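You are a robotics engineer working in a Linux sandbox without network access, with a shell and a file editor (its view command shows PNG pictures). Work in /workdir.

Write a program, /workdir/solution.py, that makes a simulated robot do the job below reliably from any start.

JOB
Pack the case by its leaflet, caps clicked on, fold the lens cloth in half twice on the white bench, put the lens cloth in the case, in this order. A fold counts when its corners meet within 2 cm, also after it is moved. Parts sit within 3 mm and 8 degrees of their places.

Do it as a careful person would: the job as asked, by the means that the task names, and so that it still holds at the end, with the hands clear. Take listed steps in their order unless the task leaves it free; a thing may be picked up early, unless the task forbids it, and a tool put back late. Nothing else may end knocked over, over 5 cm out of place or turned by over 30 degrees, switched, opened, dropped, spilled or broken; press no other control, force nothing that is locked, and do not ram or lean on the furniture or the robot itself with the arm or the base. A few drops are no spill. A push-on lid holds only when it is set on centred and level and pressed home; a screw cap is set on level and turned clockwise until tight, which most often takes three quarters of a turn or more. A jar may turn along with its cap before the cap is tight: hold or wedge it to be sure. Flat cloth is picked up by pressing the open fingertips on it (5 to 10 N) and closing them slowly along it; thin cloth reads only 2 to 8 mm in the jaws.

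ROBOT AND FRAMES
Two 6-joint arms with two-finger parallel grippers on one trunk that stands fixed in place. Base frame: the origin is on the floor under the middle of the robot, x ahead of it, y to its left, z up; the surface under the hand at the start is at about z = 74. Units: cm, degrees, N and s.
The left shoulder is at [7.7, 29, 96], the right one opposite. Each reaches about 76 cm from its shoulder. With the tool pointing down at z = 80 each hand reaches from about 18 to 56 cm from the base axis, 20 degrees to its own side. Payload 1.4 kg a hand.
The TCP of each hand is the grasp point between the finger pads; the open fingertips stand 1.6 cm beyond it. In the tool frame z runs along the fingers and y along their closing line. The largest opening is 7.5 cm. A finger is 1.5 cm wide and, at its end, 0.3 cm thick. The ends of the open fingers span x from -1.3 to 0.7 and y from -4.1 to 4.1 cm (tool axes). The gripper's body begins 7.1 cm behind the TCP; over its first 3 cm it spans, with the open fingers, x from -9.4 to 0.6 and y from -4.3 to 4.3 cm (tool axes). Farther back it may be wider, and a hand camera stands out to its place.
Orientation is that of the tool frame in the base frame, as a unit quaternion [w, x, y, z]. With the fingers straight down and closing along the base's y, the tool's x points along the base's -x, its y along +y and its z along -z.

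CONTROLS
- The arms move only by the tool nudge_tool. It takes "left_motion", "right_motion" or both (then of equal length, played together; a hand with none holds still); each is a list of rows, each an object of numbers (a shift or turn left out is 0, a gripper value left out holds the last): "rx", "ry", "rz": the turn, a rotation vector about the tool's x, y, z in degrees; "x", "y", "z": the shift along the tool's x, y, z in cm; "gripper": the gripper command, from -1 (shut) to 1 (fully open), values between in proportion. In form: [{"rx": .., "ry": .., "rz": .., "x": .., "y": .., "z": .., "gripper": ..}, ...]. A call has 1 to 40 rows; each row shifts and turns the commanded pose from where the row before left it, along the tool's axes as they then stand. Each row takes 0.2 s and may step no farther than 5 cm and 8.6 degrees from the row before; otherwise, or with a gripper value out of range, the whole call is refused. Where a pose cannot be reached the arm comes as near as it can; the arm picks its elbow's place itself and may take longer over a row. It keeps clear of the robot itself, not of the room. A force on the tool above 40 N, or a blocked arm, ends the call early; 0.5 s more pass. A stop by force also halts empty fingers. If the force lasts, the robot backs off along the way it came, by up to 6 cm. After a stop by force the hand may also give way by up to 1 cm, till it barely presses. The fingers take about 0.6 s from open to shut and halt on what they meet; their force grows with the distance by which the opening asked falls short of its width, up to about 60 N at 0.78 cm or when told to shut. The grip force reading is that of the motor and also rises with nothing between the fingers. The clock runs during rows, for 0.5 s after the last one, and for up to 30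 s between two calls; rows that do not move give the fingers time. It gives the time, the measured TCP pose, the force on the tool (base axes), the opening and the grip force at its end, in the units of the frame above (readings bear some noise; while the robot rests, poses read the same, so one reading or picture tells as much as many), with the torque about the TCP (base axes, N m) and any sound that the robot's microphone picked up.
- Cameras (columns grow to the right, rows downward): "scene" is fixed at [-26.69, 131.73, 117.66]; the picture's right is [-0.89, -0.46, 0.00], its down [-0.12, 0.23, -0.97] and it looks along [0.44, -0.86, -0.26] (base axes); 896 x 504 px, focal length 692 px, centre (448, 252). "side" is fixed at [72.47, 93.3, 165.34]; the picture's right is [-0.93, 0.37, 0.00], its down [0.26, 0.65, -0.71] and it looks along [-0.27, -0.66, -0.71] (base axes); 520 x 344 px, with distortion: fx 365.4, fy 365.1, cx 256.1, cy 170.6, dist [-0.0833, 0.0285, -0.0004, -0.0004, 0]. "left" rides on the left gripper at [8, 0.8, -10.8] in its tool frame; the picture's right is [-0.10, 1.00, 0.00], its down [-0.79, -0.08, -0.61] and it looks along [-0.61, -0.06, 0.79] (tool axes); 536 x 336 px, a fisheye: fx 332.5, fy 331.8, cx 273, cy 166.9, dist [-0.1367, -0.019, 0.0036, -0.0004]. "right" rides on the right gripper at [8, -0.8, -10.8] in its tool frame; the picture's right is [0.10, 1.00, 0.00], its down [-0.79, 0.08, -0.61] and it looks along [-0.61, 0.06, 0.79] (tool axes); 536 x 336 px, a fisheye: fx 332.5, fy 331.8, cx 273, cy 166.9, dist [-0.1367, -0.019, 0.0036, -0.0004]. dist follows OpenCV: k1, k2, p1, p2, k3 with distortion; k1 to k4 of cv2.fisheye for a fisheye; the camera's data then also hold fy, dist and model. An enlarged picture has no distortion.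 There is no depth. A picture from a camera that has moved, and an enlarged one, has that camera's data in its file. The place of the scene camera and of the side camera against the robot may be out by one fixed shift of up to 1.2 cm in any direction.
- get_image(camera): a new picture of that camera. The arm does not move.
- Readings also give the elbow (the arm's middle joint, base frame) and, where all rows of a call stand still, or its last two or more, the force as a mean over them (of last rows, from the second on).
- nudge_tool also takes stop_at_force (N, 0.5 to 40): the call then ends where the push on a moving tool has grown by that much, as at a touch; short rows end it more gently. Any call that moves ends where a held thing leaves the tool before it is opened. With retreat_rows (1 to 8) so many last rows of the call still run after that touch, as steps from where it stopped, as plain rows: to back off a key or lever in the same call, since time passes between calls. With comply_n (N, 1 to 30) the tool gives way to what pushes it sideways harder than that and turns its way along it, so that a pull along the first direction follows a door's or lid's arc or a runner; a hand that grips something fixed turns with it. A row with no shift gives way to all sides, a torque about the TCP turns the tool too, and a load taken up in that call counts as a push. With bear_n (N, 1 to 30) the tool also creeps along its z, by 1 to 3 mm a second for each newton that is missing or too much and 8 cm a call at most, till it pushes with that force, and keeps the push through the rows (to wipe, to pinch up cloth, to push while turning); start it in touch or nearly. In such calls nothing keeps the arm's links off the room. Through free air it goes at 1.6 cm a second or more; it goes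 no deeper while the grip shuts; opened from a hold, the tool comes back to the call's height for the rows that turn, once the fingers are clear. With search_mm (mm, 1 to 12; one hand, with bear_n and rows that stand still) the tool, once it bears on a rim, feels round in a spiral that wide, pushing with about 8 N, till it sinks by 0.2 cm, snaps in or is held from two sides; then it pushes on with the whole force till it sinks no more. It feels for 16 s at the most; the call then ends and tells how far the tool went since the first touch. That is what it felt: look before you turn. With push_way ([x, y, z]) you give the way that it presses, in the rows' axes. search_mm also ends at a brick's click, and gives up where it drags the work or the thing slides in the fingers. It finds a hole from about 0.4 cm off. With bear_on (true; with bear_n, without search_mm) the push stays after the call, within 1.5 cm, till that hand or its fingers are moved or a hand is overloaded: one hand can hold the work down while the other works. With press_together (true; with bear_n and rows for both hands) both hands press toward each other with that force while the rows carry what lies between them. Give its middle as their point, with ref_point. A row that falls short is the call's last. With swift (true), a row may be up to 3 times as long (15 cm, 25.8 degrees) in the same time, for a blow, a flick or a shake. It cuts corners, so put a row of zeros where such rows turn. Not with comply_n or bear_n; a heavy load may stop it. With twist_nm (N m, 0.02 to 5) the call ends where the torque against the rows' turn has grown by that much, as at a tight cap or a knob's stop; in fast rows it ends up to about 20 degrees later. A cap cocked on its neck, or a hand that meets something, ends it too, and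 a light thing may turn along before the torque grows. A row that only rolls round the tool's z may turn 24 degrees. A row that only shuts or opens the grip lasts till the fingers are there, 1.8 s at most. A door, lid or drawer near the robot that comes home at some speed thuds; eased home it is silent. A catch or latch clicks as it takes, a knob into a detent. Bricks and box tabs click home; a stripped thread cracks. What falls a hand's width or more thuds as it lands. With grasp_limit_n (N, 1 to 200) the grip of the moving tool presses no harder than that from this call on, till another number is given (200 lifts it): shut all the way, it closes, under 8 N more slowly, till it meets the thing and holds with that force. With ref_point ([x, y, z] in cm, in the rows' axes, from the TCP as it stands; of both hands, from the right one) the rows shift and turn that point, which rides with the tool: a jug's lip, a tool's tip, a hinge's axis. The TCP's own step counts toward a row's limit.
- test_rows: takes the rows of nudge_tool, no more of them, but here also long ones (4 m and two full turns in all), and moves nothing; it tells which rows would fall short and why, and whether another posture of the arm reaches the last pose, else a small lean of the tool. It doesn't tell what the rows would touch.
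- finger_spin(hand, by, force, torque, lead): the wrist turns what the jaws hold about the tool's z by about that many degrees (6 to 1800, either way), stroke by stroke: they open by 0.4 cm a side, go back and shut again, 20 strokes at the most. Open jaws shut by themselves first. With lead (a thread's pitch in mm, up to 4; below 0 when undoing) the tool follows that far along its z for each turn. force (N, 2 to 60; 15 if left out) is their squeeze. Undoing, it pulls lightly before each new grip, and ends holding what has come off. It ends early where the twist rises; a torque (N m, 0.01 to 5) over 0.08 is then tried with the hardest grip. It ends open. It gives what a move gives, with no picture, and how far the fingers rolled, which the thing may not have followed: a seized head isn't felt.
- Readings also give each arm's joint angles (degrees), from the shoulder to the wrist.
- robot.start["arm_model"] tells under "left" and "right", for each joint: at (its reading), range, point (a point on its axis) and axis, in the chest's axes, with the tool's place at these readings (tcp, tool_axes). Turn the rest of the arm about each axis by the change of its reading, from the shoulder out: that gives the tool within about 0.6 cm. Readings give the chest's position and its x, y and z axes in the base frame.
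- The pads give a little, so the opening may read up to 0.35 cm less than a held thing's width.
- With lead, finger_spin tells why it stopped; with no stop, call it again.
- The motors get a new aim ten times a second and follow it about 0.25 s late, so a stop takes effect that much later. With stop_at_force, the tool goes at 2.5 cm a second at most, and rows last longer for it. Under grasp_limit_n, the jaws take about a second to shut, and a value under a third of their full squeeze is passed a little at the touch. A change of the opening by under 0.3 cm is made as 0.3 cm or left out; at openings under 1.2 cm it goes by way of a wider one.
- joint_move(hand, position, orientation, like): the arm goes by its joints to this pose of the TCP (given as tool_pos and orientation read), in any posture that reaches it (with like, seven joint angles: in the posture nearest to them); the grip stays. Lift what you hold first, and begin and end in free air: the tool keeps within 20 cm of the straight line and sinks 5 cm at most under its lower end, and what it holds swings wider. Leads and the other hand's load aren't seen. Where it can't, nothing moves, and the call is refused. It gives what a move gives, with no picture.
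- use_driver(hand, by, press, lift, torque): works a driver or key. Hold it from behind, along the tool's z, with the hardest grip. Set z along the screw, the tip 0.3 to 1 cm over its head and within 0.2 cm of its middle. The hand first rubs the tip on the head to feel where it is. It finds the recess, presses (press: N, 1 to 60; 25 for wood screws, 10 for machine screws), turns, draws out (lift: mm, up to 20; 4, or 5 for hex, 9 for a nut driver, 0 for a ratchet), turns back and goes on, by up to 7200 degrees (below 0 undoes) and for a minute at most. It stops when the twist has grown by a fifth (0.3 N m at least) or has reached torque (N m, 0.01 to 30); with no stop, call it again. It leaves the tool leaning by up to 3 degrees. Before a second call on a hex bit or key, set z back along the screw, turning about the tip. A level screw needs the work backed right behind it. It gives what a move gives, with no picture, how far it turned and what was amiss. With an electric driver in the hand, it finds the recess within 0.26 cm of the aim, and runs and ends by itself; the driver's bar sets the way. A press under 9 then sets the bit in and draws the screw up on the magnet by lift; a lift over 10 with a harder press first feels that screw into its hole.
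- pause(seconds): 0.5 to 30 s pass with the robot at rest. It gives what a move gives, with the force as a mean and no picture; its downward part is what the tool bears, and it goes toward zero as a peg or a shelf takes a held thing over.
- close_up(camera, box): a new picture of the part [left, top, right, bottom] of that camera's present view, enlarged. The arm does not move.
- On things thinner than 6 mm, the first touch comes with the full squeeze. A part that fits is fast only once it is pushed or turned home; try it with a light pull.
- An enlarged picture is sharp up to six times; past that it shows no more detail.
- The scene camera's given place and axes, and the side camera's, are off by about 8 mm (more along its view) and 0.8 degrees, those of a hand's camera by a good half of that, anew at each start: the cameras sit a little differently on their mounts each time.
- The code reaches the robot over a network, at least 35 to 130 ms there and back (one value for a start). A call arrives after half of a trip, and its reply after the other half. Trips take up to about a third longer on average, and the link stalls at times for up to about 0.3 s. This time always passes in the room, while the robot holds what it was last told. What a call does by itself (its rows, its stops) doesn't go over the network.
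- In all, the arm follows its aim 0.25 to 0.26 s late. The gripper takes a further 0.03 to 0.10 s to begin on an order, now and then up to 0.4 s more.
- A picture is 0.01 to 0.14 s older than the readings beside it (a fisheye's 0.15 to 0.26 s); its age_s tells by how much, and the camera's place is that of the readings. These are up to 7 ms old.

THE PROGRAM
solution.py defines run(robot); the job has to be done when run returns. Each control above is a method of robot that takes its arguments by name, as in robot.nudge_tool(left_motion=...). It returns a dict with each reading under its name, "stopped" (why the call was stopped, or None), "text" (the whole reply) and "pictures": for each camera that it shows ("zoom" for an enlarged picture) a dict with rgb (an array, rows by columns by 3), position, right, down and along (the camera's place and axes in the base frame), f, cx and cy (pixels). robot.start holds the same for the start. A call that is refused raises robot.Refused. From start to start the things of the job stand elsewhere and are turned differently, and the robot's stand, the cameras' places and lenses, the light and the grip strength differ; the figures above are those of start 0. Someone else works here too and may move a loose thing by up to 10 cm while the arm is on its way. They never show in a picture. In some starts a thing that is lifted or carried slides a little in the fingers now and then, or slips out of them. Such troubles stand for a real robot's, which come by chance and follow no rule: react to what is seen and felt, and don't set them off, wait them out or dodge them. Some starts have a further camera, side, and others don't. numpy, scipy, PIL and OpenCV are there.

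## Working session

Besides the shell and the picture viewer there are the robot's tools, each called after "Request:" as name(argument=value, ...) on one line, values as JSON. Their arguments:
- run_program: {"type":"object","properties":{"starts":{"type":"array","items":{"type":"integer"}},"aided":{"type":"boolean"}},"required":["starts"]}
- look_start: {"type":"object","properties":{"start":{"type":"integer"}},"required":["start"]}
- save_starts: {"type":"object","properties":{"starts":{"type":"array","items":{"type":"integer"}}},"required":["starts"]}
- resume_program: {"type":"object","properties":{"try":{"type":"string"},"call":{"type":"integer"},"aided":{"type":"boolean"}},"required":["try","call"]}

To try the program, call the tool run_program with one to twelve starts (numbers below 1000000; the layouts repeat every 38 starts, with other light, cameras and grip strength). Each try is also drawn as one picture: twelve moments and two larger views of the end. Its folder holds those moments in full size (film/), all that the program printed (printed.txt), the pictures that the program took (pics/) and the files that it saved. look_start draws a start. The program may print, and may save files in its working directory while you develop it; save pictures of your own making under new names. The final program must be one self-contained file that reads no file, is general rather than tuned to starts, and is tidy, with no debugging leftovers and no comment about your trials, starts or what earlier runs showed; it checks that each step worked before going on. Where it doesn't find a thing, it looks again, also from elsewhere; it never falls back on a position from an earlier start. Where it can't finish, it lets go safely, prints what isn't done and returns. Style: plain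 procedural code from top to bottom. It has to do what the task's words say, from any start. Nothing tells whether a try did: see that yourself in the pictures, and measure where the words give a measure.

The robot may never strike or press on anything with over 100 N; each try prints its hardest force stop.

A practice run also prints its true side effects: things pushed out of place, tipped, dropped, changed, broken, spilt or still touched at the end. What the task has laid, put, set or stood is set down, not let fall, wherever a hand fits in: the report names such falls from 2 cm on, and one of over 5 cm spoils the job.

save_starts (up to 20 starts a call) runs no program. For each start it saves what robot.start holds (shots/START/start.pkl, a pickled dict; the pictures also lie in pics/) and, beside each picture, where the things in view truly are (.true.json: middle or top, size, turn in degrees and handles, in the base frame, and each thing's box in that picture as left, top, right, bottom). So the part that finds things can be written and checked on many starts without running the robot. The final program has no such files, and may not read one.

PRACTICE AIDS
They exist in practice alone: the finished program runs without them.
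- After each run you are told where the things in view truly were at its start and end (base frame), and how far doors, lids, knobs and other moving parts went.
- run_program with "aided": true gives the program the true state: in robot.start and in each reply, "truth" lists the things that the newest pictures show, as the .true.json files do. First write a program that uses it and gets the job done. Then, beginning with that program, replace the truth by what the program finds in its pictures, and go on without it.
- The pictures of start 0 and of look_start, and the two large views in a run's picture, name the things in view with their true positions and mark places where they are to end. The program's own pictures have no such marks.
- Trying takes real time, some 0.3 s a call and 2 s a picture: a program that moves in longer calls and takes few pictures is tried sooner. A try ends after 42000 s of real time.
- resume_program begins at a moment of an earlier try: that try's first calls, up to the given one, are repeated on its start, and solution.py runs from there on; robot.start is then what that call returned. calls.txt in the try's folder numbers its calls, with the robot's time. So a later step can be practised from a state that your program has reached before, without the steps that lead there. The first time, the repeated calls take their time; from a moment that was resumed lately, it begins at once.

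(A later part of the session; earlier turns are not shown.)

```bash
cd /workdir/dev; cat p7.py; cat cx.py rx.py y0.py y2.py y3.py x26.py x30.py x22.py mk.sh sq
```

```text
# ---------------------------------------------------------------- seeing the cloth

CELL = .25
MAP_X, MAP_Y = np.arange(10, 95, CELL), np.arange(-55, 75, CELL)


def top_view(views, z=BENCH + .15):
    """The bench seen from above, put together from the views, and where any of them shows it."""
    places = grid_points(MAP_X, MAP_Y, z)
    total, sight = np.zeros((len(places), 3)), np.zeros(len(places))
    for view in views:
        pixels, eye = project(view, places), view['camera'][:3, 3] - places
        weight = usable(view, pixels) * (30 * eye[:, 2] / norm(eye) ** 2) ** 6
        total += sample(view['image'], pixels) * weight[:, None]
        sight += weight
    return (total / (sight[:, None] + 1e-12)).reshape(len(MAP_X), len(MAP_Y), 3), sight.reshape(len(MAP_X), -1) > .003


def yellowness(colours):
    """1 for the cloth and 0 for the bench, in light and in shade."""
    red, green, blue = np.moveaxis(colours, -1, 0)
    return np.clip((1 - blue / (green + 1e-3)) / .55, 0, 1) * (green > .7 * red) * (red > .95 * green) * (red > .25)


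def find_front(views):
    """The x at which the bench begins."""
    image, seen = top_view(views, BENCH)
    pale = (image.min(2) > .55) & (image.min(2) > .8 * image.max(2)) | (yellowness(image) > .5)
    span = abs(MAP_Y - W['scene']['case'][1, 3] - 10) < 40
    off = ((seen & ~pale)[:, span].sum(1) >= .7 * seen[:, span].sum(1))
    nearest = min(T[0, 3] for T in W['scene'].values())
    return MAP_X[off & (MAP_X < nearest)].max(initial=17) + 1


def cloth_outline(views):
    """Points around the largest yellow patch, and those of them beyond which nothing is seen."""
    image, seen = top_view(views)
    yellow = (seen & (yellowness(image) > .5)).astype(np.uint8)
    contours = cv2.findContours(cv2.morphologyEx(yellow, cv2.MORPH_OPEN, np.ones((3, 3))), cv2.RETR_EXTERNAL,
                                cv2.CHAIN_APPROX_NONE)[0]
    contour = max(contours, key=cv2.contourArea, default=None)
    if contour is None or cv2.contourArea(contour) * CELL ** 2 < 35:
        return np.zeros((0, 2)), np.zeros((0, 2))
    columns, rows = contour[:, 0].T
    outline = np.c_[MAP_X[rows], MAP_Y[columns]]
    return outline, outline[cv2.erode(seen.astype(np.uint8), np.ones((5, 5)))[rows, columns] == 0]


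def rectangle(outline, line=90):
    """The smallest rectangle around the points: middle, the axis nearest to the line, width along it, and length."""
    (x, y), sizes, angle = cv2.minAreaRect(outline.astype(np.float32))
    k = round((line - angle) / 90)
    return np.array([x, y]), angle + 90 * k, sizes[k % 2] - .5, sizes[1 - k % 2] - .5


def spots(piece, ahead, across):
    """Points of a rectangle, by shares of its half length and half width."""
    middle, line, width, length = piece
    return (middle + np.multiply.outer(ahead, direction(line - 90)) * length / 2
            + np.multiply.outer(across, direction(line)) * width / 2)


def see_cloth(hand, piece):
    """Looks at the cloth, which is thought to be this rectangle, till all of its outline is seen."""
    views, need = [], np.ones(8)
    targets = spots(piece, [-1, -1, -1, 0, 1, 1, 1, 0], [-1, 0, 1, 1, 1, 0, -1, -1])
    for attempt in range(8):
        hand, T, worth = best_view([hand] if attempt < 4 else SIDE, np.c_[targets, np.full(len(need), BENCH)], need)
        use(hand)
        travel(hand, T, FULL_OPEN)
        views.append(look(hand))
        outline, unsure = cloth_outline(views)
        if len(unsure) < .01 * len(outline):
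            return outline, views
        need = need * (1 - .8 * worth)
        if len(unsure):
            unsure = unsure[::1 + len(unsure) // 8]
            targets = np.vstack([targets, unsure + 3 * unit(unsure - outline.mean(0))])
            need = np.r_[need / 3, np.ones(len(unsure))]
    raise Trouble('the cloth is not in plain sight')


def see_edge(view, start, along, inward):
    """How far inward of the stretch from start to start + along the view shows an edge of the cloth, or None."""
    across = np.arange(-3, 3.01, .05)
    places = start + np.linspace(0, 1, 15)[:, None, None] * along + across[:, None] * inward
    pixels = project(view, np.dstack([places, np.full(places.shape[:2], BENCH + .15)]))
    yellow, seen = yellowness(sample(view['image'], pixels)), usable(view, pixels)
    steps = np.where(seen[:, 12:] & seen[:, :-12], yellow[:, 12:] - yellow[:, :-12], 0)
    found = [np.average(across[6:-6], weights=np.maximum(s - .7 * s.max(), 0)) for s in steps if s.max() > .5]
    return np.median(found) if len(found) > 3 else None


def see_corner(view, place, course, leg=1.5, height=.15):
    """The corner of the cloth that lies near the place and points along the course, or None if it is hidden.

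    It is the corner of the right angle that just holds the cloth's tip, over legs of the given length.
    """
    steps = np.arange(-3 - leg, 4, .05)
    places = place + steps[:, None, None] * direction(course - 45) + steps[:, None] * direction(course + 45)
    pixels = project(view, np.dstack([places, np.full(places.shape[:2], BENCH + height)]))
    seen = usable(view, pixels)
    yellow = ((yellowness(sample(view['image'], pixels)) > .5) & seen).astype(np.uint8)
    cells = np.argwhere(cv2.morphologyEx(yellow, cv2.MORPH_OPEN, np.ones((5, 5))))
    if not len(cells):
        return None
    i, j = cells[cells.sum(1) > cells.sum(1).max() - leg / .05].max(0)
    plain = 10 < min(i, j) and max(i, j) < len(steps) - 6 and seen[norm(places - places[i, j]) < .7].all()
    return places[i, j] if plain else None


import glob
START=int(os.getcwd().split('start')[-1]) if 'start' in os.getcwd() else 0
def save(tag,im): cv2.imwrite(f'z{len(glob.glob("z*.png")):02d}_{tag}.png',im)
def true_cloth(tag=None,pic=False):
    r=W['robot'].get_image(camera='scene');t=[t for t in r.get('truth',[]) if t['name']=='lens cloth']
    if not t: return None
    c=np.array(t[0]['own_corners'])
    if tag: log(tag,c.round(1).tolist(),'open',t[0]['lies_open'],'top',t[0]['top_z'],'gaps',np.array([norm(c[i]-c[i-1]) for i in range(4)]).round(1))
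    if pic:
        p=r['pictures']['scene'];e=np.r_[c.mean(0)[:2],79]-p['position'];u=p['cx']+p['f']*(e@p['right'])/(e@p['along']);v=p['cy']+p['f']*(e@p['down'])/(e@p['along']);u=int(np.clip(u,130,766));v=int(np.clip(v,80,424))
        save(tag,W['robot'].close_up(camera='scene',box=[u-130,v-80,u+130,v+80])['pictures']['zoom']['rgb'][...,::-1])
    return c
def shot(tag,hand):
    v=look(hand);save(tag+hand[0],(v['image']*v['white']).clip(0,255).astype(np.uint8)[:,60:480,::-1]);return v
def topdump(tag,views,outline):
    im,seen=top_view(views);im=(im[...,::-1]*190).clip(0,255).astype(np.uint8);c=outline.mean(0);i,j=int((c[0]-10)/CELL),int((c[1]+55)/CELL)
    im=np.pad(im,((90,90),(90,90),(0,0)))[i+20:i+160,j+20:j+160][::-1,::-1];save(tag,cv2.resize(im,None,fx=2,fy=2))
    R=rectangle(outline);log(tag,'rect',R[0],np.array(R[1:]),len(views))
def spread(tag,pic=False):
    c=true_cloth(None if not pic else tag,pic);d=norm(c[:,None]-c[None]);log('  ',tag,'adj',np.array([d[i,i-1] for i in range(4)]).round(1),'diag',round(d[0,2],1),round(d[1,3],1),'mean',c.mean(0).round(1));return c
def resume(robot,run):
    begin(robot);_,S,_=pickle.load(open(f'/workdir/runs/{run}/d.pkl','rb'));W.update(S);W['front']=W['scene']['case'][0,3]-28.3
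    for h in SIDE: anchor(h,read_pose(h))
    for h in SIDE:
        W['open view'][h]=look(h)
def state(tag,hands=SIDE,pic=False):
    true_cloth(tag,pic);log('   tips',*[fingertips(h) for h in hands],*[opening(h) for h in hands],*[np.array(W['reply'][h+'_wrist_force']) for h in hands])
def note(tag): pass
FR={};H=['left']
def uv(tag,pic=False):
    r=true_cloth();c=r[:,:2]-FR['o'];d=norm(r[:,None]-r[None])
    if pic: scenepic(tag,(r.mean(0)+fingertips(H[0]))/2)
    t=fingertips(H[0]);log(f'{tag:8s} u',(c@FR['u']).round(1),'v',(c@FR['v']).round(1),'z',(r[:,2]-74).round(1),'max',d.max().round(1),'w',opening(H[0]),'tip',np.r_[(t[:2]-FR['o'])@np.c_[FR['u'],FR['v']],t[2]-74].round(1));return r
def scenepic(tag,at,cam=None,half=(110,95)):
    cam=cam or ('side' if 'side' in W['robot'].start.get('pictures',{}) and 0 else 'scene')
    p=W['robot'].get_image(camera=cam)['pictures'][cam];e=at-p['position'];u=p['cx']+p['f']*(e@p['right'])/(e@p['along']);v=p['cy']+p['f']*(e@p['down'])/(e@p['along']);h,w=p['rgb'].shape[:2];a,b=half;u=int(np.clip(u,a,w-a));v=int(np.clip(v,b,h-b))
    save(tag,W['robot'].close_up(camera=cam,box=[u-a,v-b,u+a,v+b])['pictures']['zoom']['rgb'][...,::-1])
def zoom(tag,r=7,back=2,hand=None):
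    hand=hand or H[0];v=look(hand);z=close_look(v,apply(tool_now(hand),[back,0,1.0]),r);save(tag,(z['image']*z['white']).clip(0,255).astype(np.uint8)[...,::-1])
def touch(hand,down,force):
    glide(hand,shift(z=1.2)@down,1.5);settle(hand,shift(z=1.2)@down,within=(.2,.2,.4,.7,.7,3));glide(hand,shift(z=-.2)@down,.4);bear_down(hand,force);W['squeeze'][hand]=200
def sweep(hand,C,widths,offsets):
    return send({hand:[joints_for(hand,shift(*o)@C) for o in offsets]},widths)
FR={};H=['right'];V={};MOCK=os.getcwd().startswith('/tmp/mock')
def uv(tag,pic=False):
    r=true_cloth()
    if r is None: log(tag,'no truth');return
    c=r[:,:2]-r[:,:2].mean(0);d=norm(r[:,None]-r[None]);u=FR['u'];v=FR['v']
    if FR.get('follow'): u=unit(fingertips(W['active'])[:2]-r[:,:2].mean(0));v=np.array([-u[1],u[0]]);tag+=' %4d'%bearing(u)
    if pic: scenepic(tag,r.mean(0)+[0,0,5 if r[:,2].mean()>76 else 2],half=(90,80))
    log(f'{tag:12s} u',(c@u).round(1),'v',(c@v).round(1),'z',(r[:,2]-74).round(1),'max',d.max().round(1) if d.max()<15 else np.array([d[0,3],d[1,2]]).round(1),'w',opening('left'),opening('right'),len(CALLS));return r
def note(tag):
    if type(tag)==tuple:
        if tag[0] in('fold','drag','cost') or tag[0]=='pair' and tag[1]>6: log(*tag)
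    elif 'u' in FR:
        if tag in('pinched','step15','rel','nipped','dragged','left'): uv(tag)
        if tag=='pinched' and FR.get('second'): zoom('E',7,0,'left')
        if tag=='nipped': zoom('O',8,0,W['active'])
def vary(downs): return downs
def packet(P,tag,hand='left'):
    o,views=see_cloth(hand,P);Q=rectangle(o,P[1]);topdump(tag,views,o)
    return P if MOCK else Q
TR={}
def tc():
    c=true_cloth()
    return c if c is None or OPT.get('axis',90) else c[[3,0,1,2]]
def st(tag,pic=False):
    r=tc() if 'o' in FR else None
    if r is None: return
    M=np.c_[FR['u'],FR['v']];c=(r[:,:2]-FR['o'])@M;d=norm(r[:,None]-r[None])
    tp=[np.r_[(fingertips(h)[:2]-FR['o'])@M,fingertips(h)[2]-74].round(1) for h in SIDE]
    log(f'{tag:7s} u',c[:,0].round(1),'v',c[:,1].round(1),'z',(r[:,2]-74).round(1),'max',d.max().round(1),'w',opening('left'),opening('right'),*tp,len(CALLS))
    if pic: scenepic(tag,r.mean(0)+[-4,-6,2],half=(85,50))
    return r
def frame2():
    c=tc()
    if c is None: return
    c=c[:,:2];u=unit(c[0]+c[3]-c[1]-c[2]);FR.update(u=u,v=direction(bearing(u)+90),o=c[2],k=2);log('o',c[2],bearing(u));st('strip')
def note(tag):
    if type(tag)==tuple:
        if tag[0] in('fold','drag','aim','cost') or tag[0]=='pair' and tag[1]>6: log(*tag)
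    elif tag.endswith('2') or tag in('nipped','left'):
        r=st(tag,tag in FR.get('pics',()))
        if tag in('rel2','left') and r is not None:
            c=(r[:,:2]-r[:,:2].mean(0))@np.c_[FR['u'],FR['v']];print(tag,'u',c[:,0].round(1),'v',c[:,1].round(1),'max',norm(r[:,None]-r[None]).max().round(1))
    elif tag=='rel':
        c=tc()
        if c is None: return
        U=unit((c[1]+c[2]-c[0]-c[3])[:2]);u,v=c[:,:2]@U,c[:,:2]@direction(bearing(U)-90)
        print('fold 1 gap %.1f %.1f shear %.1f %.1f'%(v[0]-v[3],v[1]-v[2],u[0]-u[3],u[1]-u[2]))


def run(robot):
    begin(robot);OPT.update(VAR.get(START,{}));print(VAR.get(START));ROLL['left']=OPT.get('roll',ROLL['left'])
    try:
        views=survey();o,_=cloth_outline(views);W['front']=find_front(views)
        W['floor']=floor_map(1.5);P=rectangle(o,OPT.get('axis',90))
        for attempt in range(4):
            o,views=see_cloth('left',P);P=rectangle(o,OPT.get('axis',90))
            if attempt==3 or not bring_near(P): break
        dump();log('FLAT call',len(CALLS),P)
        Q=packet(fold_first(P),'strip');dump();log('STRIP call',len(CALLS),Q);frame2();FR['pics']=('rel2',)
        Q=fold_second(Q);dump();log('PACKET call',len(CALLS),Q)
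    except Exception: log(traceback.format_exc());print('FAILED',traceback.format_exc()[-100:])
    dump()


VAR={k:dict(axis=0) for k in(0,403,388,391,385,410,460)}


def at(u,v): return np.r_[FR['o']+u*FR['u']+v*FR['v'],BENCH]
def knock(u,v,gape,F,pitch=8):
    T=leaning(at(u,v),bearing(FR['u']),np.array([0,pitch,-4.]))[0];U=np.r_[FR['u'],0];hand='left'
    travel(hand,shift(*-2.5*U)@shift(z=3.5)@T,gape);zoom('above',6,0);glide(hand,shift(*-2.5*U)@shift(z=.8)@T,1);land(hand,T,gape,F);st('on');zoom('on',5,0)
    pinch([hand],gape,F,-np.r_[FR['v'],0]);st('shut');zoom('shut',5,0)
    glide(hand,shift(z=.7)@tool_now(hand),.4);unpinch([hand],4);st('off');zoom('off',6,-2)
def run(robot):
    resume(robot,RUN);W['floor']=floor_map(1.5);W['active']='left';H[0]='left'
    c=true_cloth()[:,:2];FR.update(u=direction(ANG),v=direction(ANG+90),o=c[2])
    try:
        st('begin')
        knock(-.9,-1.1,4.7,6)
    except Exception: log(traceback.format_exc())
RUN,ANG='071_start258',10
def run(robot):
    begin(robot)
    try:
        views=survey();o,whole=cloth_outline(views);W['front']=find_front(views)
        for name in ORDER:
            if MOCK: W['scene'][name]=goal_of(name)
            else: pack(name)
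        dump();log('PACKED call',len(CALLS))
        W['floor']=floor_map(1.5);P=rectangle(o)
        for attempt in range(4):
            o,views=see_cloth('left',P);P=rectangle(o)
            if attempt==3 or not bring_near(P): break
        true_cloth('flat');end,line=plan_strip(P);FR.update(u=direction(line+180),v=direction(line+90))
        Q=packet(fold(P,dict(left=1.2,right=1.2),end,line,1),'strip');dump();log('STRIP call',len(CALLS),Q)
        FR.update(u=direction(0),v=direction(90),second=1)
        Q=packet(fold(Q,dict(left=.6,right=1.2),*plan_packet(Q),-1),'packet');dump();log('PACKET call',len(CALLS),Q)
        FR['follow']=1
        Q=stow(Q,Q[1]+45);packet(Q,'bay','right');true_cloth('end');park('right')
    except Exception: log(traceback.format_exc());print('FAILED',traceback.format_exc()[-100:])
    dump()
#!/bin/bash
cd /workdir/dev; cat "$@" > /workdir/solution.py; python3 -m py_compile /workdir/solution.py
#!/bin/bash
sed -E 's/ +/ /g; s/\[ /[/g; s/ \]/]/g; s/([ \[-])0\./\1./g' | cut -c1-${1:-150}
```

```bash
cd /workdir/dev; cat p8.py
```

```text
# ---------------------------------------------------------------- handling the cloth

TIP = shift(.7, 0, 1.6)     # the corner of the fingertips that meets the bench
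INSET = 1.2                 # how far from the cloth's side the fingertips pinch
LEANS = np.array([(turn, pitch, roll) for turn in range(-36, 37, 12) for pitch in range(-15, 46, 10)
                  for roll in range(-45, 61, 15)], float)
UPRIGHT = LEANS[(LEANS[:, 2] == 0) & (LEANS[:, 1] > 0)]
# First fold: how far past the middle each hand pinches, and its roll in laying down.
PAST, ROLL = {'left': .4, 'right': -.1}, {'left': 35, 'right': 45}
GIRTH = np.array([8, 8, 8, 8, 6, 5, 4.5, 4.5, 4.5, 4.5])    # radii of an arm, from the shoulder to the hand
OPT = dict(gape=5.3, out=.9, hook=3.3, side=.7, endz=.8, inl=2.0, lead=1.3, dip=2.7, over=1.2, nip=1.4, reopen=1)
STRICT = (10, 30, 12)       # leeway of the lean in laying down
NO_WAY = 50                 # the cost of what cannot be done
# Ways of the fingertips: distance to the side on which the cloth comes to lie, and height.
HOVER = np.array([(0, 0), (0, 7)])
LAY = np.array([(20, 14.5), (19, 12.2), (14, 10.3), (9, 7), (5, 3.5), (0, 1.2)])
PULL = 13.0                 # how far the strip is drawn in as its near end is lifted


def leaning(points, yaw, leans):
    """Tool poses with the fingertips at the points, for each lean (turn, pitch and roll) from the yaw."""
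    turn, pitch, roll = np.reshape(leans, (-1, 3)).T
    R = Rotation.from_euler('ZXY', np.c_[yaw + turn, roll, 180 - pitch], degrees=True).as_matrix()
    poses = np.tile(np.eye(4), np.shape(points)[:-1] + (len(R), 1, 1))
    poses[..., :3, :3], poses[..., :3, 3] = R, np.asarray(points)[..., None, :] - R @ TIP[:3, 3]
    return poses


def way_points(places, line, way):
    """The points of a way that ends at each of the places, coming from the left of the line."""
    xy = np.reshape(places, (-1, 1, 2)) + way[:, :1] * direction(line + 90)
    return np.dstack([xy, np.broadcast_to(BENCH + way[:, 1], xy.shape[:2])])


def lean_costs(hand, points, yaw, leans, liked=(0, 15, 0), fence=(0, np.inf), leeway=(25, 50, 45)):
    """What each lean costs at each point; much if out of reach, in the way of things, or beyond the fence.

    The fence keeps the hands apart. It is given by its bearing and its distance from the fingertips.
    """
    hull = hand_points(5)[::2] - TIP[:3, 3]
    cloud = hull[hull[:, 2] < -3] @ leaning(np.zeros(3), yaw, leans)[:, :3, :3].transpose(0, 2, 1)
    room = joint_room(hand, leaning(points, yaw, leans))
    free = (room > -8) & ((cloud[..., :2] @ direction(fence[0])).max(1) < fence[1])
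    index = np.nonzero(free)
    cloud = points[index[:-1]][:, None] + cloud[index[-1]]
    free[index] = (on_map(W['floor'], cloud) < cloud[..., 2] - 1).all(1)
    return (3 * np.exp(-np.maximum(room, -8) / 3) + NO_WAY * (room < 0) + 9 * NO_WAY * ~free
            + (((leans - liked) / leeway) ** 2).sum(1))


def line_ends(middles, line, span):
    """Place, yaw and fence of each hand on a line: far apart both face along it, close together they face each other."""
    left, right = (middles + s * span / 2 * direction(line) for s in (1, -1))
    if span > 20:
        return {'right': (right, line, (line, 7.5)), 'left': (left, line, (line + 180, span - 9))}
    return {'right': (right, line, (line, 3.5)), 'left': (left, line + 180, (line + 180, 3.5))}


def skeleton(hand, poses):
    """Middles of balls, with the radii in GIRTH, that fill the arm at each of the poses."""
    q = np.radians(joints_for(hand, poses))
    out = np.c_[direction(-SIDE[hand] * np.degrees(q[:, 0])), np.zeros(len(q))]
    angles = np.c_[q[:, 1], q[:, 1] + q[:, 2] - np.pi / 2, q[:, 1] + q[:, 2]][:, [0, 0, 0, 1, 2, 2, 2, 2], None]
    links = np.array([8.8, 8.8, 8.8, 6, 6.1, 6.1, 6.1, 6.1])[:, None] * (np.sin(angles) * out[:, None] + np.cos(angles) * [0, 0, 1])
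    arm = [6, 30 * SIDE[hand], 96] + 2 * out[:, None] + np.cumsum(links, 1)
    return np.hstack([arm, placed_points(poses, np.array([(-4.4, 0, -16.6), (-4.4, 0, -11)]))])


def lean_pair(point, line, span, liked, leeway=(25, 50, 45)):
    """The cost and the poses of the best leans for both hands around a point, with the arms clear of each other."""
    costs, poses, balls = [], [], []
    for hand, (place, yaw, fence) in line_ends(point[:2], line, span).items():
        cost = lean_costs(hand, np.r_[place, point[2]][None], yaw, LEANS, liked[hand], fence, leeway)[0]
        good = cost.argsort()[:60]
        costs.append(cost[good])
        poses.append(leaning(np.r_[place, point[2]], yaw, LEANS[good]))
        balls.append(skeleton(hand, poses[-1]))
    gaps = (norm(balls[0][:, None, :, None] - balls[1][:, None]) - GIRTH[:, None] - GIRTH).min((2, 3))
    cost = costs[0][:, None] + costs[1] + np.exp(np.minimum(4 - gaps, 6))
    i, j = np.unravel_index(cost.argmin(), cost.shape)
    note(('gap', gaps[i, j]))
    return cost[i, j], {'right': poses[0][i], 'left': poses[1][j]}


def both_cost(middles, line, span, way):
    """For each middle the cost of having both hands upright on the line, at the heights of the way."""
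    return sum(lean_costs(hand, way_points(places, line, way), yaw, UPRIGHT, fence=fence).mean(1).min(-1)
               for hand, (places, yaw, fence) in line_ends(middles, line, span).items())


def lay_cost(end, line, span):
    """The cost of drawing the hanging cloth down till the fingertips are around the end."""
    liked = {hand: (0, 20, ROLL[hand]) for hand in SIDE}
    first, middle, last = way_points(end, line, LAY[[0, 3, -1]])[0]
    return np.mean([lean_pair(first, line, span, liked)[0], lean_pair(middle, line, span, liked)[0],
                    lean_pair(last, line, span, liked, STRICT)[0]])


def flip_costs(middles, line, width, length):
    """For each middle of a strip, the cost of laying its near end on its far end."""
    ahead, span = direction(line - 90), width - 3.1
    starts = middles - (length / 2 - 3) * ahead
    room = (middles - PULL * ahead)[:, 0] - abs(ahead[1]) * width / 2 - W['front']
    return (both_cost(starts - ahead, line, span, HOVER) + both_cost(starts - 4 * ahead, line, span, np.array([(0, 13)]))
            + both_cost(starts + (length - 1 - PULL) * ahead, line, span, HOVER) + room / 15 + NO_WAY * (room < 2))


def free_places(line, width, length, step=2.0):
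    """Middles at which such a rectangle lies on the bench, clear of all things."""
    middles = grid_points(np.arange(W['front'] + 6, 62, step), np.arange(-40, 40, step))[:, :2]
    ground = spots((middles[:, None], line, width, length), *grid_points(*[np.linspace(-1, 1, 15)] * 2).T[:2])
    return middles[((on_map(W['floor'], ground) == BENCH) & (ground[..., 0] > W['front'])).all(1)]


def cheapest(options, what):
    """The rest of the option whose first entry, its cost, is the lowest."""
    best = min(options, key=lambda option: option[0], default=[np.inf])
    note(('cost', what, round(best[0], 1)))
    if best[0] > NO_WAY / 3:
        raise Trouble('there is no way to ' + what)
    return best[1:]


def fingertips(hand):
    return (tool_now(hand) @ TIP)[:3, 3]


def set_all_fingers(hands, widths):
    return send({hand: [joints_for(hand, W['command'][hand])] * len(widths) for hand in hands}, widths)


def bear_down(hand, force):
    for _ in range(3):
        height = fingertips(hand)[2]
        press(hand, TIP, force)
        if height - fingertips(hand)[2] < .6:
            break


def land(hand, down, width, force):
    """Presses the open fingertips on the cloth at the pose."""
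    glide(hand, shift(z=.8) @ down, 1.5, width)
    settle(hand, shift(z=.8) @ down, within=(.15, .15, .4, .7, .7, 3))
    glide(hand, shift(z=-.2) @ down, .4)
    bear_down(hand, force)


def pinch(hands, width, force, sweep=(0, 0, 0)):
    """Closes the fingers along the cloth on which they press; gives the thinnest hold.

    With a sweep the hands move that way meanwhile, so that the finger on that side stays where it is.
    """
    W['squeeze'].update(dict.fromkeys(hands, 200))
    widths = np.r_[np.arange(width, 1.25, -.35), 0, 0]
    steps = np.outer((width - np.maximum(widths, .6)) / 2 + OPT['lead'], sweep)
    if not send({hand: [joints_for(hand, shift(*step) @ W['command'][hand]) for step in steps] for hand in hands}, widths):
        for hand in hands:
            press(hand, TIP, force)
        set_all_fingers(hands, [0, 0])
    for hand in hands:
        press(hand, TIP, 0)
    return min(map(opening, hands))


def unpinch(hands, width):
    """Opens the fingers and lifts them off."""
    widths = np.minimum(np.arange(1.3, width + 1, .6), width)
    follow({hand: [tool_now(hand)] * len(widths) for hand in hands}, widths)
    follow(paths_to({hand: tool_now(hand) for hand in hands}, {hand: shift(z=6) @ tool_now(hand) for hand in hands}, 1))


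def slide(piece, goal, goal_line):
    """Draws the flat cloth over the bench under both fingertips, till its middle lies at the goal."""
    middle, line, width, length = piece
    steps = np.linspace(0, 1, 3 + int(max(norm(goal - middle), abs(goal_line - line) / 3) / 1.5))
    frames = np.array([pose(rot([0, 0, line - 90 + k * (goal_line - line)]), [*(middle + k * (goal - middle)), BENCH])
                       for k in steps])
    options = []
    for x, y, _ in grid_points(np.array([-1, 0, 1]) * (length / 2 - 5), np.array([-1, 0, 1]) * (width / 2 - 5.5)):
        way = apply(frames[-1], [x, y, 0]) - apply(frames[0], [x, y, 0])
        lead = unit(way) @ (apply(frames[0], [x, y, 0]) - frames[0][:3, 3])
        for hand in SIDE:
            for yaw in range(-180, 180, 30):
                for pitch in (5, 20, 35):
                    poses = frames @ tool([x, y, 0], yaw, pitch) @ inv(TIP)
                    room, cloud = joint_room(hand, poses).min(), placed_points(poses, hand_points(6)[::2])
                    if room > 2 and (on_map(W['floor'], cloud) < cloud[..., 2] + 1).all():
                        options.append((-norm(way) - lead + pitch / 10 + 20 / room, hand, poses))
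    hand, poses = cheapest(options, 'slide the cloth into reach')
    use(hand)
    travel(hand, shift(z=2) @ poses[0], 6)
    settle(hand, shift(z=.6) @ poses[0], within=(.5, .5, .4, .6, .6, 5))
    follow({hand: [poses[0]] * 8 + list(poses)}, bear_n=3)
    lag = (poses[-1] @ TIP)[:2, 3] - fingertips(hand)[:2]       # the soft wrist stays behind by about as much each time
    follow({hand: path_to(tool_now(hand), shift(*lag) @ poses[-1], least=8)}, bear_n=3)
    glide(hand, shift(z=4) @ tool_now(hand), 1.5)


def bring_near(piece):
    """Slides the flat cloth to where both hands reach the ends of its midline; tells whether that was needed."""
    middle, line, width, length = piece
    now, options = both_cost(middle, line, width - 2 * INSET, HOVER)[0], []
    for goal_line in range(70, 111, 10) if line > 45 else range(-20, 31, 10):
        middles = free_places(goal_line, width - 1, length - 1, 1.5)
        cost = both_cost(middles, goal_line, width - 2 * INSET, HOVER) + norm(middles - middle) / 40
        options += [(c + abs(goal_line - line) / 100, m, goal_line) for c, m in zip(cost, middles)]
    goal, goal_line = cheapest(options + [(now - .8, middle, line)], 'reach the cloth with both hands')
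    if goal is not middle:
        slide(piece, goal, goal_line)
    return goal is not middle


# ---------------------------------------------------------------- folding

def pose_to_see(hand, down, places):
    """The pose nearest to a hover over down at which the hand's camera shows most of the ground around the places."""
    view, wrist = W['open view'][hand], shift(-4.4, 0, -24)
    around = np.vstack([grid_points([x - 1.6, x + 1.6], [y - 1.6, y + 1.6]) for x, y in places])
    options = []
    for tilt, height, _ in grid_points(np.arange(0, 36, 5), np.arange(7, 20)):
        T = shift(z=height) @ down @ wrist @ twist([0, 0, 0, 0, tilt, 0]) @ inv(wrist)
        cloud = apply(T, hand_points(4))
        if (T @ TIP)[2, 3] > BENCH + 5.5 and (cloud[:, 2] > on_map(W['floor'], cloud) + 1.5).all():
            hidden = ~usable(view, project(view, apply(view['tool'] @ inv(T), around)))
            options.append((hidden.sum() + tilt / 25 + height / 15 + np.maximum(1 - joint_room(hand, T), 0), T))
    return cheapest(options, 'look at the cloth')[0]


def upright_lean(hand, place, yaw, fence):
    return UPRIGHT[lean_costs(hand, way_points(place, 0, HOVER), yaw, UPRIGHT, fence=fence)[0].sum(0).argmin()]


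def view_from_above(hand, down, places):
    """Takes a picture of the places and then hovers over the pose."""
    travel(hand, pose_to_see(hand, down, places), 4)
    view = look(hand)
    glide(hand, shift(z=4) @ down)
    return view


def aim_between(hand, down, piece):
    """Moves the pose for a pinch at the hand's side of the flat cloth till it is midway between the two corners."""
    line, place, out = piece[1], (down @ TIP)[:2, 3], direction(piece[1]) * SIDE[hand]
    corners, ahead = spots(piece, [1, -1], SIDE[hand]), direction(line - 90)
    view = view_from_above(hand, down, corners)
    seen = [see_corner(view, corner, bearing(corner - piece[0])) for corner in corners]
    edge = see_edge(view, place + INSET * out - 2.5 * ahead, 5 * ahead, -out)
    moved = [ahead @ (found - corner) for found, corner in zip(seen, corners) if found is not None]
    note(('aim', hand, *seen, edge))
    return shift(*((np.mean(moved) if moved else 0) + PAST[hand]) * ahead - (edge or 0) * out) @ down


def move_line(point, line, span, liked, leeway=(25, 50, 45), width=None):
    """Brings the fingertips of both hands together onto a line around a point; with a width they open on the way."""
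    left, right = fingertips('left'), fingertips('right')
    start, start_line, ways = (left + right) / 2, bearing(left - right), {hand: [tool_now(hand)] for hand in SIDE}
    for k in np.linspace(0, 1, 2 + int(max(norm(point - start) / 6, abs(line - start_line) / 15)))[1:]:
        cost, poses = lean_pair(start + k * (point - start), start_line + k * (line - start_line), span, liked, leeway)
        note(('pair', cost))
        for hand, way in paths_to({hand: way[-1] for hand, way in ways.items()}, poses, .4 if width else 1.5, 4).items():
            ways[hand] += way
    widths = width and np.minimum(opening('left') + .7 * np.arange(2, len(ways['left']) + 1), width)
    if not follow({hand: way[1:] for hand, way in ways.items()}, widths) or min(map(opening, SIDE)) < .06:
        raise Trouble('the cloth slipped from the fingers')


def plan_strip(piece):
    """Where the fingertips end the first fold, and on what line, so that both hands reach the strip for the second."""
    middle, line, width, length = piece
    options = []
    for goal_line in range(-20, 31, 10):
        middles = free_places(goal_line, width + 3, length / 2 + 3)
        again = flip_costs(middles, goal_line + 90, length / 2, width) + norm(middles - middle) / 100
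        for i in again.argsort()[:12]:
            end = middles[i] - (length / 4 - 2.3) * direction(goal_line + 90)
            options.append((again[i] + lay_cost(end, goal_line, width - 2 * INSET) + abs(goal_line) / 100, end, goal_line))
    return cheapest(options, 'lay down the folded cloth')


def fold_first(piece):
    """Lifts the cloth by both ends of its midline, so that the halves hang together, and draws it down as a strip."""
    middle, line, width, length = piece
    goal, goal_line = plan_strip(piece)
    leans, downs = {}, {}
    park('left')
    for hand, (place, yaw, fence) in line_ends(middle, line, width - 2 * INSET).items():
        leans[hand] = upright_lean(hand, place, yaw, fence)
        downs[hand] = aim_between(hand, leaning(np.r_[place, BENCH], yaw, leans[hand])[0], piece)
    note(('fold', goal, goal_line, *leans.values()))
    for hand, down in downs.items():
        land(hand, down, 4.2, 8)
    if pinch(SIDE, 4.2, 8) < .08:
        raise Trouble('the hands did not get the cloth')
    note('pinched')
    left, right = fingertips('left'), fingertips('right')
    span, rolled = norm(left - right) - .3, {hand: (0, leans[hand][1], ROLL[hand]) for hand in SIDE}
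    follow(paths_to({hand: tool_now(hand) for hand in SIDE}, {hand: shift(z=3.5) @ tool_now(hand) for hand in SIDE}, 1))
    move_line((left + right) / 2 + [0, 0, 15.5], bearing(left - right), span, leans)
    for k, point in enumerate(way_points(goal, goal_line, LAY)[0]):
        move_line(point, goal_line, span, *((leans,) if k < 1 else (rolled,) if k < 4 else (rolled, STRICT)))
    unpinch(SIDE, 3.5)
    note('rel')
    park('right')
    W['active'] = 'left'
    return goal + (length / 4 - 2.3) * direction(goal_line + 90), goal_line + 90, length / 2, width


def scoop_end(piece):
    """Scoops up both layers of the strip's near end at its corners. Gives the leans and the left hand's inset."""
    _, line, width, _ = piece
    axes, gape, inl = direction(line + np.array([-90, 0])), OPT['gape'], OPT['inl']
    middle, span = spots(piece, -1, 0) + [gape / 2 - OPT['out'], (1.1 - inl) / 2] @ axes, width - 1.1 - inl
    leans, downs, corners = {}, {}, {}
    for attempt in range(4):
        park('left')
        for hand, (place, yaw, fence) in line_ends(middle, line, span).items():
            leans[hand], corner = upright_lean(hand, place, yaw, fence), spots(piece, -1, SIDE[hand])
            down = leaning(np.r_[place, BENCH], yaw, leans[hand] + [0, 0, 3 * SIDE[hand]])[0]
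            seen = see_corner(view_from_above(hand, down, [corner]), corner, line + 90 - 45 * SIDE[hand])
            note(('aim', hand, corner, seen))
            corners[hand] = corner if seen is None else seen
            downs[hand] = shift(*corners[hand] - corner) @ down
        note(('fold', *leans.values()))
        for hand, down in downs.items():
            land(hand, down, gape, 6 + attempt)
        inset = (corners['left'] - fingertips('left')[:2]) @ axes[1]
        note('landed2')
        thinnest = pinch(SIDE, gape, 6 + attempt, np.r_[axes[0], 0])
        note('shut2')
        if thinnest > .178 - .01 * attempt and max(map(opening, SIDE)) < .7 + .1 * attempt and attempt >= OPT.get('again', 0):
            return leans, inset
        left, right = fingertips('left'), fingertips('right')
        for back, z in (3.5, .4), (4.5, 5):
            move_line(np.r_[(left + right)[:2] / 2 - back * axes[0], BENCH + z], bearing(left - right), norm(left - right), leans, STRICT, 3)
            note('flat2')
    raise Trouble('the hands do not get both layers of the cloth')


def fold_second(piece):
    """Lays the strip's near end on its far end and strokes it flat."""
    middle, line, width, length = piece
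    axes = direction(line + np.array([-90, 0]))
    cheapest([flip_costs(middle[None], line, width, length)], 'fold the strip')
    leans, inset = scoop_end(piece)
    start, across = (fingertips('left') + fingertips('right'))[:2] / 2, (fingertips('left') - fingertips('right'))[:2]
    span, turn = norm(across) - .2, 0
    for along, z in (.9, 3), (-6, 13), (-3, 10.5):
        move_line(np.r_[start + along * axes[0], BENCH + z], bearing(across), span, leans)
    note('way2')
    far = spots(piece, 1, 1) + [-PULL, 1.3] @ axes
    for along, aside, z in (-5, 1.5, 5), (-2.5, 1.5, 2.7), (0, .5, 1.8), (OPT['over'], 0, 1.8), (0, 0, OPT['endz']):
        end = far + [along - OPT['hook'], aside - inset - OPT['side']] @ axes - span / 2 * direction(line + turn)
        move_line(np.r_[end, BENCH + z], line + turn, span, leans, STRICT)
        seen = see_corner(look('left'), far, line - 45) if aside else None
        note(('aim', 'far', far, seen, inset))
        far = far if seen is None else seen
        other = see_corner(look('right'), far - width * axes[1], line - 135, height=1.2) if aside and not along else None
        turn = turn if other is None else np.clip(bearing(far - other) - line, -6, 6)
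    note('laid2')
    for along, z in (4.4, .6), (4.4, -.4), (4.4, 2.5), (0, 2.5), (OPT['dip'] - 1.85, .9), (OPT['dip'] - 1.85, -.2):
        move_line(np.r_[end + along * axes[0], BENCH + z], line + turn, span, leans, STRICT, 3.4)
        if along == 4.4 and z != .6: note('stroked2')
    bear_down('left', 6)
    note('borne2')
    widths = np.linspace(3.4, 3.4 - OPT['nip'], 5)
    set_fingers('left', widths[1:])
    note('nipped2')
    set_fingers('left', widths[-2::-1] if OPT['reopen'] else widths[-1:])
    press('left', TIP, 0)
    note('opened2')
    move_line(np.r_[end + (OPT['dip'] - 1.85) * axes[0], BENCH + 7], line + turn, span, leans)
    note('rel2')
    park('right')
    W['active'] = 'left'
    return far - [length / 4, width / 2] @ axes, line, width, length / 2


# ---------------------------------------------------------------- bringing the folded cloth into the case

NIP = 2.5       # how far from the closed corner the fingertips pinch
TRAIL = 10.0    # how far behind the fingertips lies the point about which the dragged cloth turns
LANE = -21.0    # the x, in the case's frame, along which it passes the case


def drag_way(place, course, reach):
    """Points of the fingertips and courses that draw the cloth along the front of the case and slantwise into the bay.

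    The cloth's middle is reach behind the fingertips.
    """
    case = W['scene']['case']
    slant = direction(45)
    pivot = apply(inv(case), np.r_[place - TRAIL * direction(course), BENCH])[:2]
    stations = [(LANE, min(pivot[1] - 8, CASE_HALF[1] + 12)), BAY_MIDDLE + LANE * slant / slant[0],
                BAY_MIDDLE - (TRAIL - reach) * slant]
    stations = stations[2 if pivot[1] - pivot[0] < BAY_MIDDLE[1] + 4 else 1 if pivot[1] < CASE_HALF[1] + 14 else 0:]
    pivots, courses = [pivot], [course - bearing(case[:, 0])]
    for station in stations:
        turn = (bearing(station - pivots[-1]) - courses[-1] + 180) % 360 - 180
        swing, run = 1 + int(abs(turn) / 9), 1 + int(norm(station - pivots[-1]) / 2)
        pivots += [pivots[-1]] * swing + list(np.linspace(pivots[-1], station, run + 1)[1:])
        courses += list(courses[-1] + turn * np.minimum(np.arange(1, swing + run + 1) / swing, 1))
    xy = np.array(pivots) + TRAIL * direction(np.array(courses))
    outside = (abs(xy) - CASE_HALF).max(1)
    heights = np.interp(outside, [4, 8], [CASE_RIM + 1.5, 1.6])
    return apply(case, np.c_[xy, heights]), np.array(courses) + bearing(case[:, 0])


def plan_drag(points, courses):
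    """The hand, its pose for the pinch and its poses along as much of the way as is best done with one hold."""
    holds = []
    for hand in SIDE:
        for flip in (0, 180):
            along = np.array([lean_costs(hand, p[None], c + flip, LEANS, (0, 20, 0))[0] for p, c in zip(points, courses)])
            take = np.array([lean_costs(hand, way_points(p[:2], 0, HOVER), c + flip, UPRIGHT, (0, 20, 0))[0].mean(0)
                             for p, c in zip(points, courses)]) + (UPRIGHT[:, 0] / 12) ** 2 + 9 * (points[:, 2:] > BENCH + 2)
            holds.append((hand, flip, along, take))
    rest = np.zeros(len(points))
    for i in range(len(points) - 2, -1, -1):
        options = [(2 + take[i].min() + np.maximum.accumulate(along[i:].min(1))[1:] + rest[i + 1:], hand, flip, along, take)
                   for hand, flip, along, take in holds]
        cost, hand, flip, along, take = min(options, key=lambda option: option[0].min())
        rest[i] = cost.min()
    cheapest([(rest[0] - 4,)], 'bring the cloth to the case')
    poses = [leaning(p, c + flip, LEANS[k])[0] for p, c, k in zip(points[:cost.argmin() + 2], courses, along.argmin(1))]
    return hand, leaning(np.r_[points[0, :2], BENCH], courses[0] + flip, UPRIGHT[take[0].argmin()])[0], poses


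def stow(piece, course):
    """Draws the folded cloth by its closed corner, which points along the course, into the bay."""
    for _ in range(4):
        middle, line, width, length = piece
        reach = np.hypot(width, length) / 2 - NIP
        place = middle + reach * direction(course)
        points, courses = drag_way(place, course, reach)
        hand, down, poses = plan_drag(points, courses)
        note(('drag', hand, place, course, heading(down), len(poses), len(points)))
        use(hand)
        travel(hand, shift(z=7) @ down, 6)
        corner = place + NIP * direction(course)
        seen = see_corner(look(hand), corner, course, 4, .7)
        down = down if seen is None else shift(*seen - corner) @ down
        land(hand, down, 6, 5)
        if pinch([hand], 6, 5) < .1:
            raise Trouble('the hand did not get the cloth')
        note('nipped')
        way = sum((path_to(A, B, 1.5, 5) for A, B in zip([tool_now(hand)] + poses[1:], poses[1:])), [])
        for i in range(0, len(way), 12):
            if not follow({hand: way[i:i + 12]}) or opening(hand) < .08:
                raise Trouble('the cloth slipped from the fingers')
            note('dragged')
        glide(hand, shift(z=BENCH + 1.2 - fingertips(hand)[2]) @ tool_now(hand), .6)
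        course = courses[len(poses) - 1]
        piece = fingertips(hand)[:2] - reach * direction(course), course + 45, width, length
        unpinch([hand], 4.5)
        note('left')
        if len(poses) == len(points):
            return piece
        piece = rectangle(see_cloth(hand, piece)[0], course + 45)
        course = piece[1] - 45
```

```bash
cd /workdir/dev; diff p8_v7.py p8.py | grep '^<' | cut -c1-170; cat ed.py; ls /workdir/runs | tail -5; nproc
```

```text
< PAST, ROLL = {'left': .4, 'right': -.1}, {'left': 0, 'right': 45}
< OPT = dict(gape=4.7, out=.9, hook=3.2, side=.4, endz=.8, inl=2.0, lead=1.3, dip=2.7)
<     for goal_line in range(70, 111, 10):
<     """Scoops up the strip's near end at both corners, lays it on the far end and strokes it flat."""
<     axes, gape, inl = direction(line + np.array([-90, 0])), OPT['gape'], OPT['inl']
<     leans, downs, corners = {}, {}, {}
<     park('left')
<     for hand, (place, yaw, fence) in line_ends(spots(piece, -1, 0) + [gape / 2 - OPT['out'], (1.1 - inl) / 2] @ axes, line, width - 1.1 - inl).items():
<         leans[hand], corner = upright_lean(hand, place, yaw, fence), spots(piece, -1, SIDE[hand])
<         down = leaning(np.r_[place, BENCH], yaw, leans[hand] + [0, 0, 3 * SIDE[hand]])[0]
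<         seen = see_corner(view_from_above(hand, down, [corner]), corner, line + 90 - 45 * SIDE[hand])
<         note(('aim', hand, corner, seen))
<         corners[hand] = corner if seen is None else seen
<         downs[hand] = shift(*corners[hand] - corner) @ down
<     note(('fold', *leans.values()))
<     for hand, down in downs.items():
<         land(hand, down, gape, 6)
<     inset = (corners['left'] - fingertips('left')[:2]) @ axes[1]
<     note('landed2')
<     if pinch(SIDE, gape, 6, np.r_[axes[0], 0]) < .08:
<         raise Trouble('the hands did not get the cloth')
<     note('shut2')
<     for along, aside, z in (-5, 1.5, 5), (-2.5, 1.5, 2.7), (0, .5, 1.8), (0, 0, OPT['endz']):
<     for along, z in (OPT['dip'], .7), (OPT['dip'], -.4), (OPT['dip'], .8), (OPT['dip'] + 1.5, 1.3):
<         move_line(np.r_[end + (along + 1.5) * axes[0], BENCH + z], line + turn, span, leans, STRICT, 3)
<         note('stroked2')
<     move_line(np.r_[end + 6 * axes[0], BENCH + 7], line + turn, span + 2, leans)
import sys
class F:
    def __init__(s,p): s.p='/workdir/dev/'+p;s.t=open(s.p).read()
    def rep(s,a,b):
        assert s.t.count(a)==1,(s.t.count(a),a)
        s.t=s.t.replace(a,b);open(s.p,'w').write(s.t);return s
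    def fn(s,name,new):
        a=s.t.index('def %s('%name);b=s.t.find('\n\n\n',a);b=len(s.t) if b<0 else b
        s.t=s.t[:a]+new.strip('\n')+(s.t[b:] or '\n');open(s.p,'w').write(s.t)
    def add(s,new): s.t=s.t.rstrip('\n')+'\n\n\n'+new.strip('\n')+'\n\n\n';open(s.p,'w').write(s.t)
081_start49
082_start38
082_start44
082_start48
082_start49
2
```

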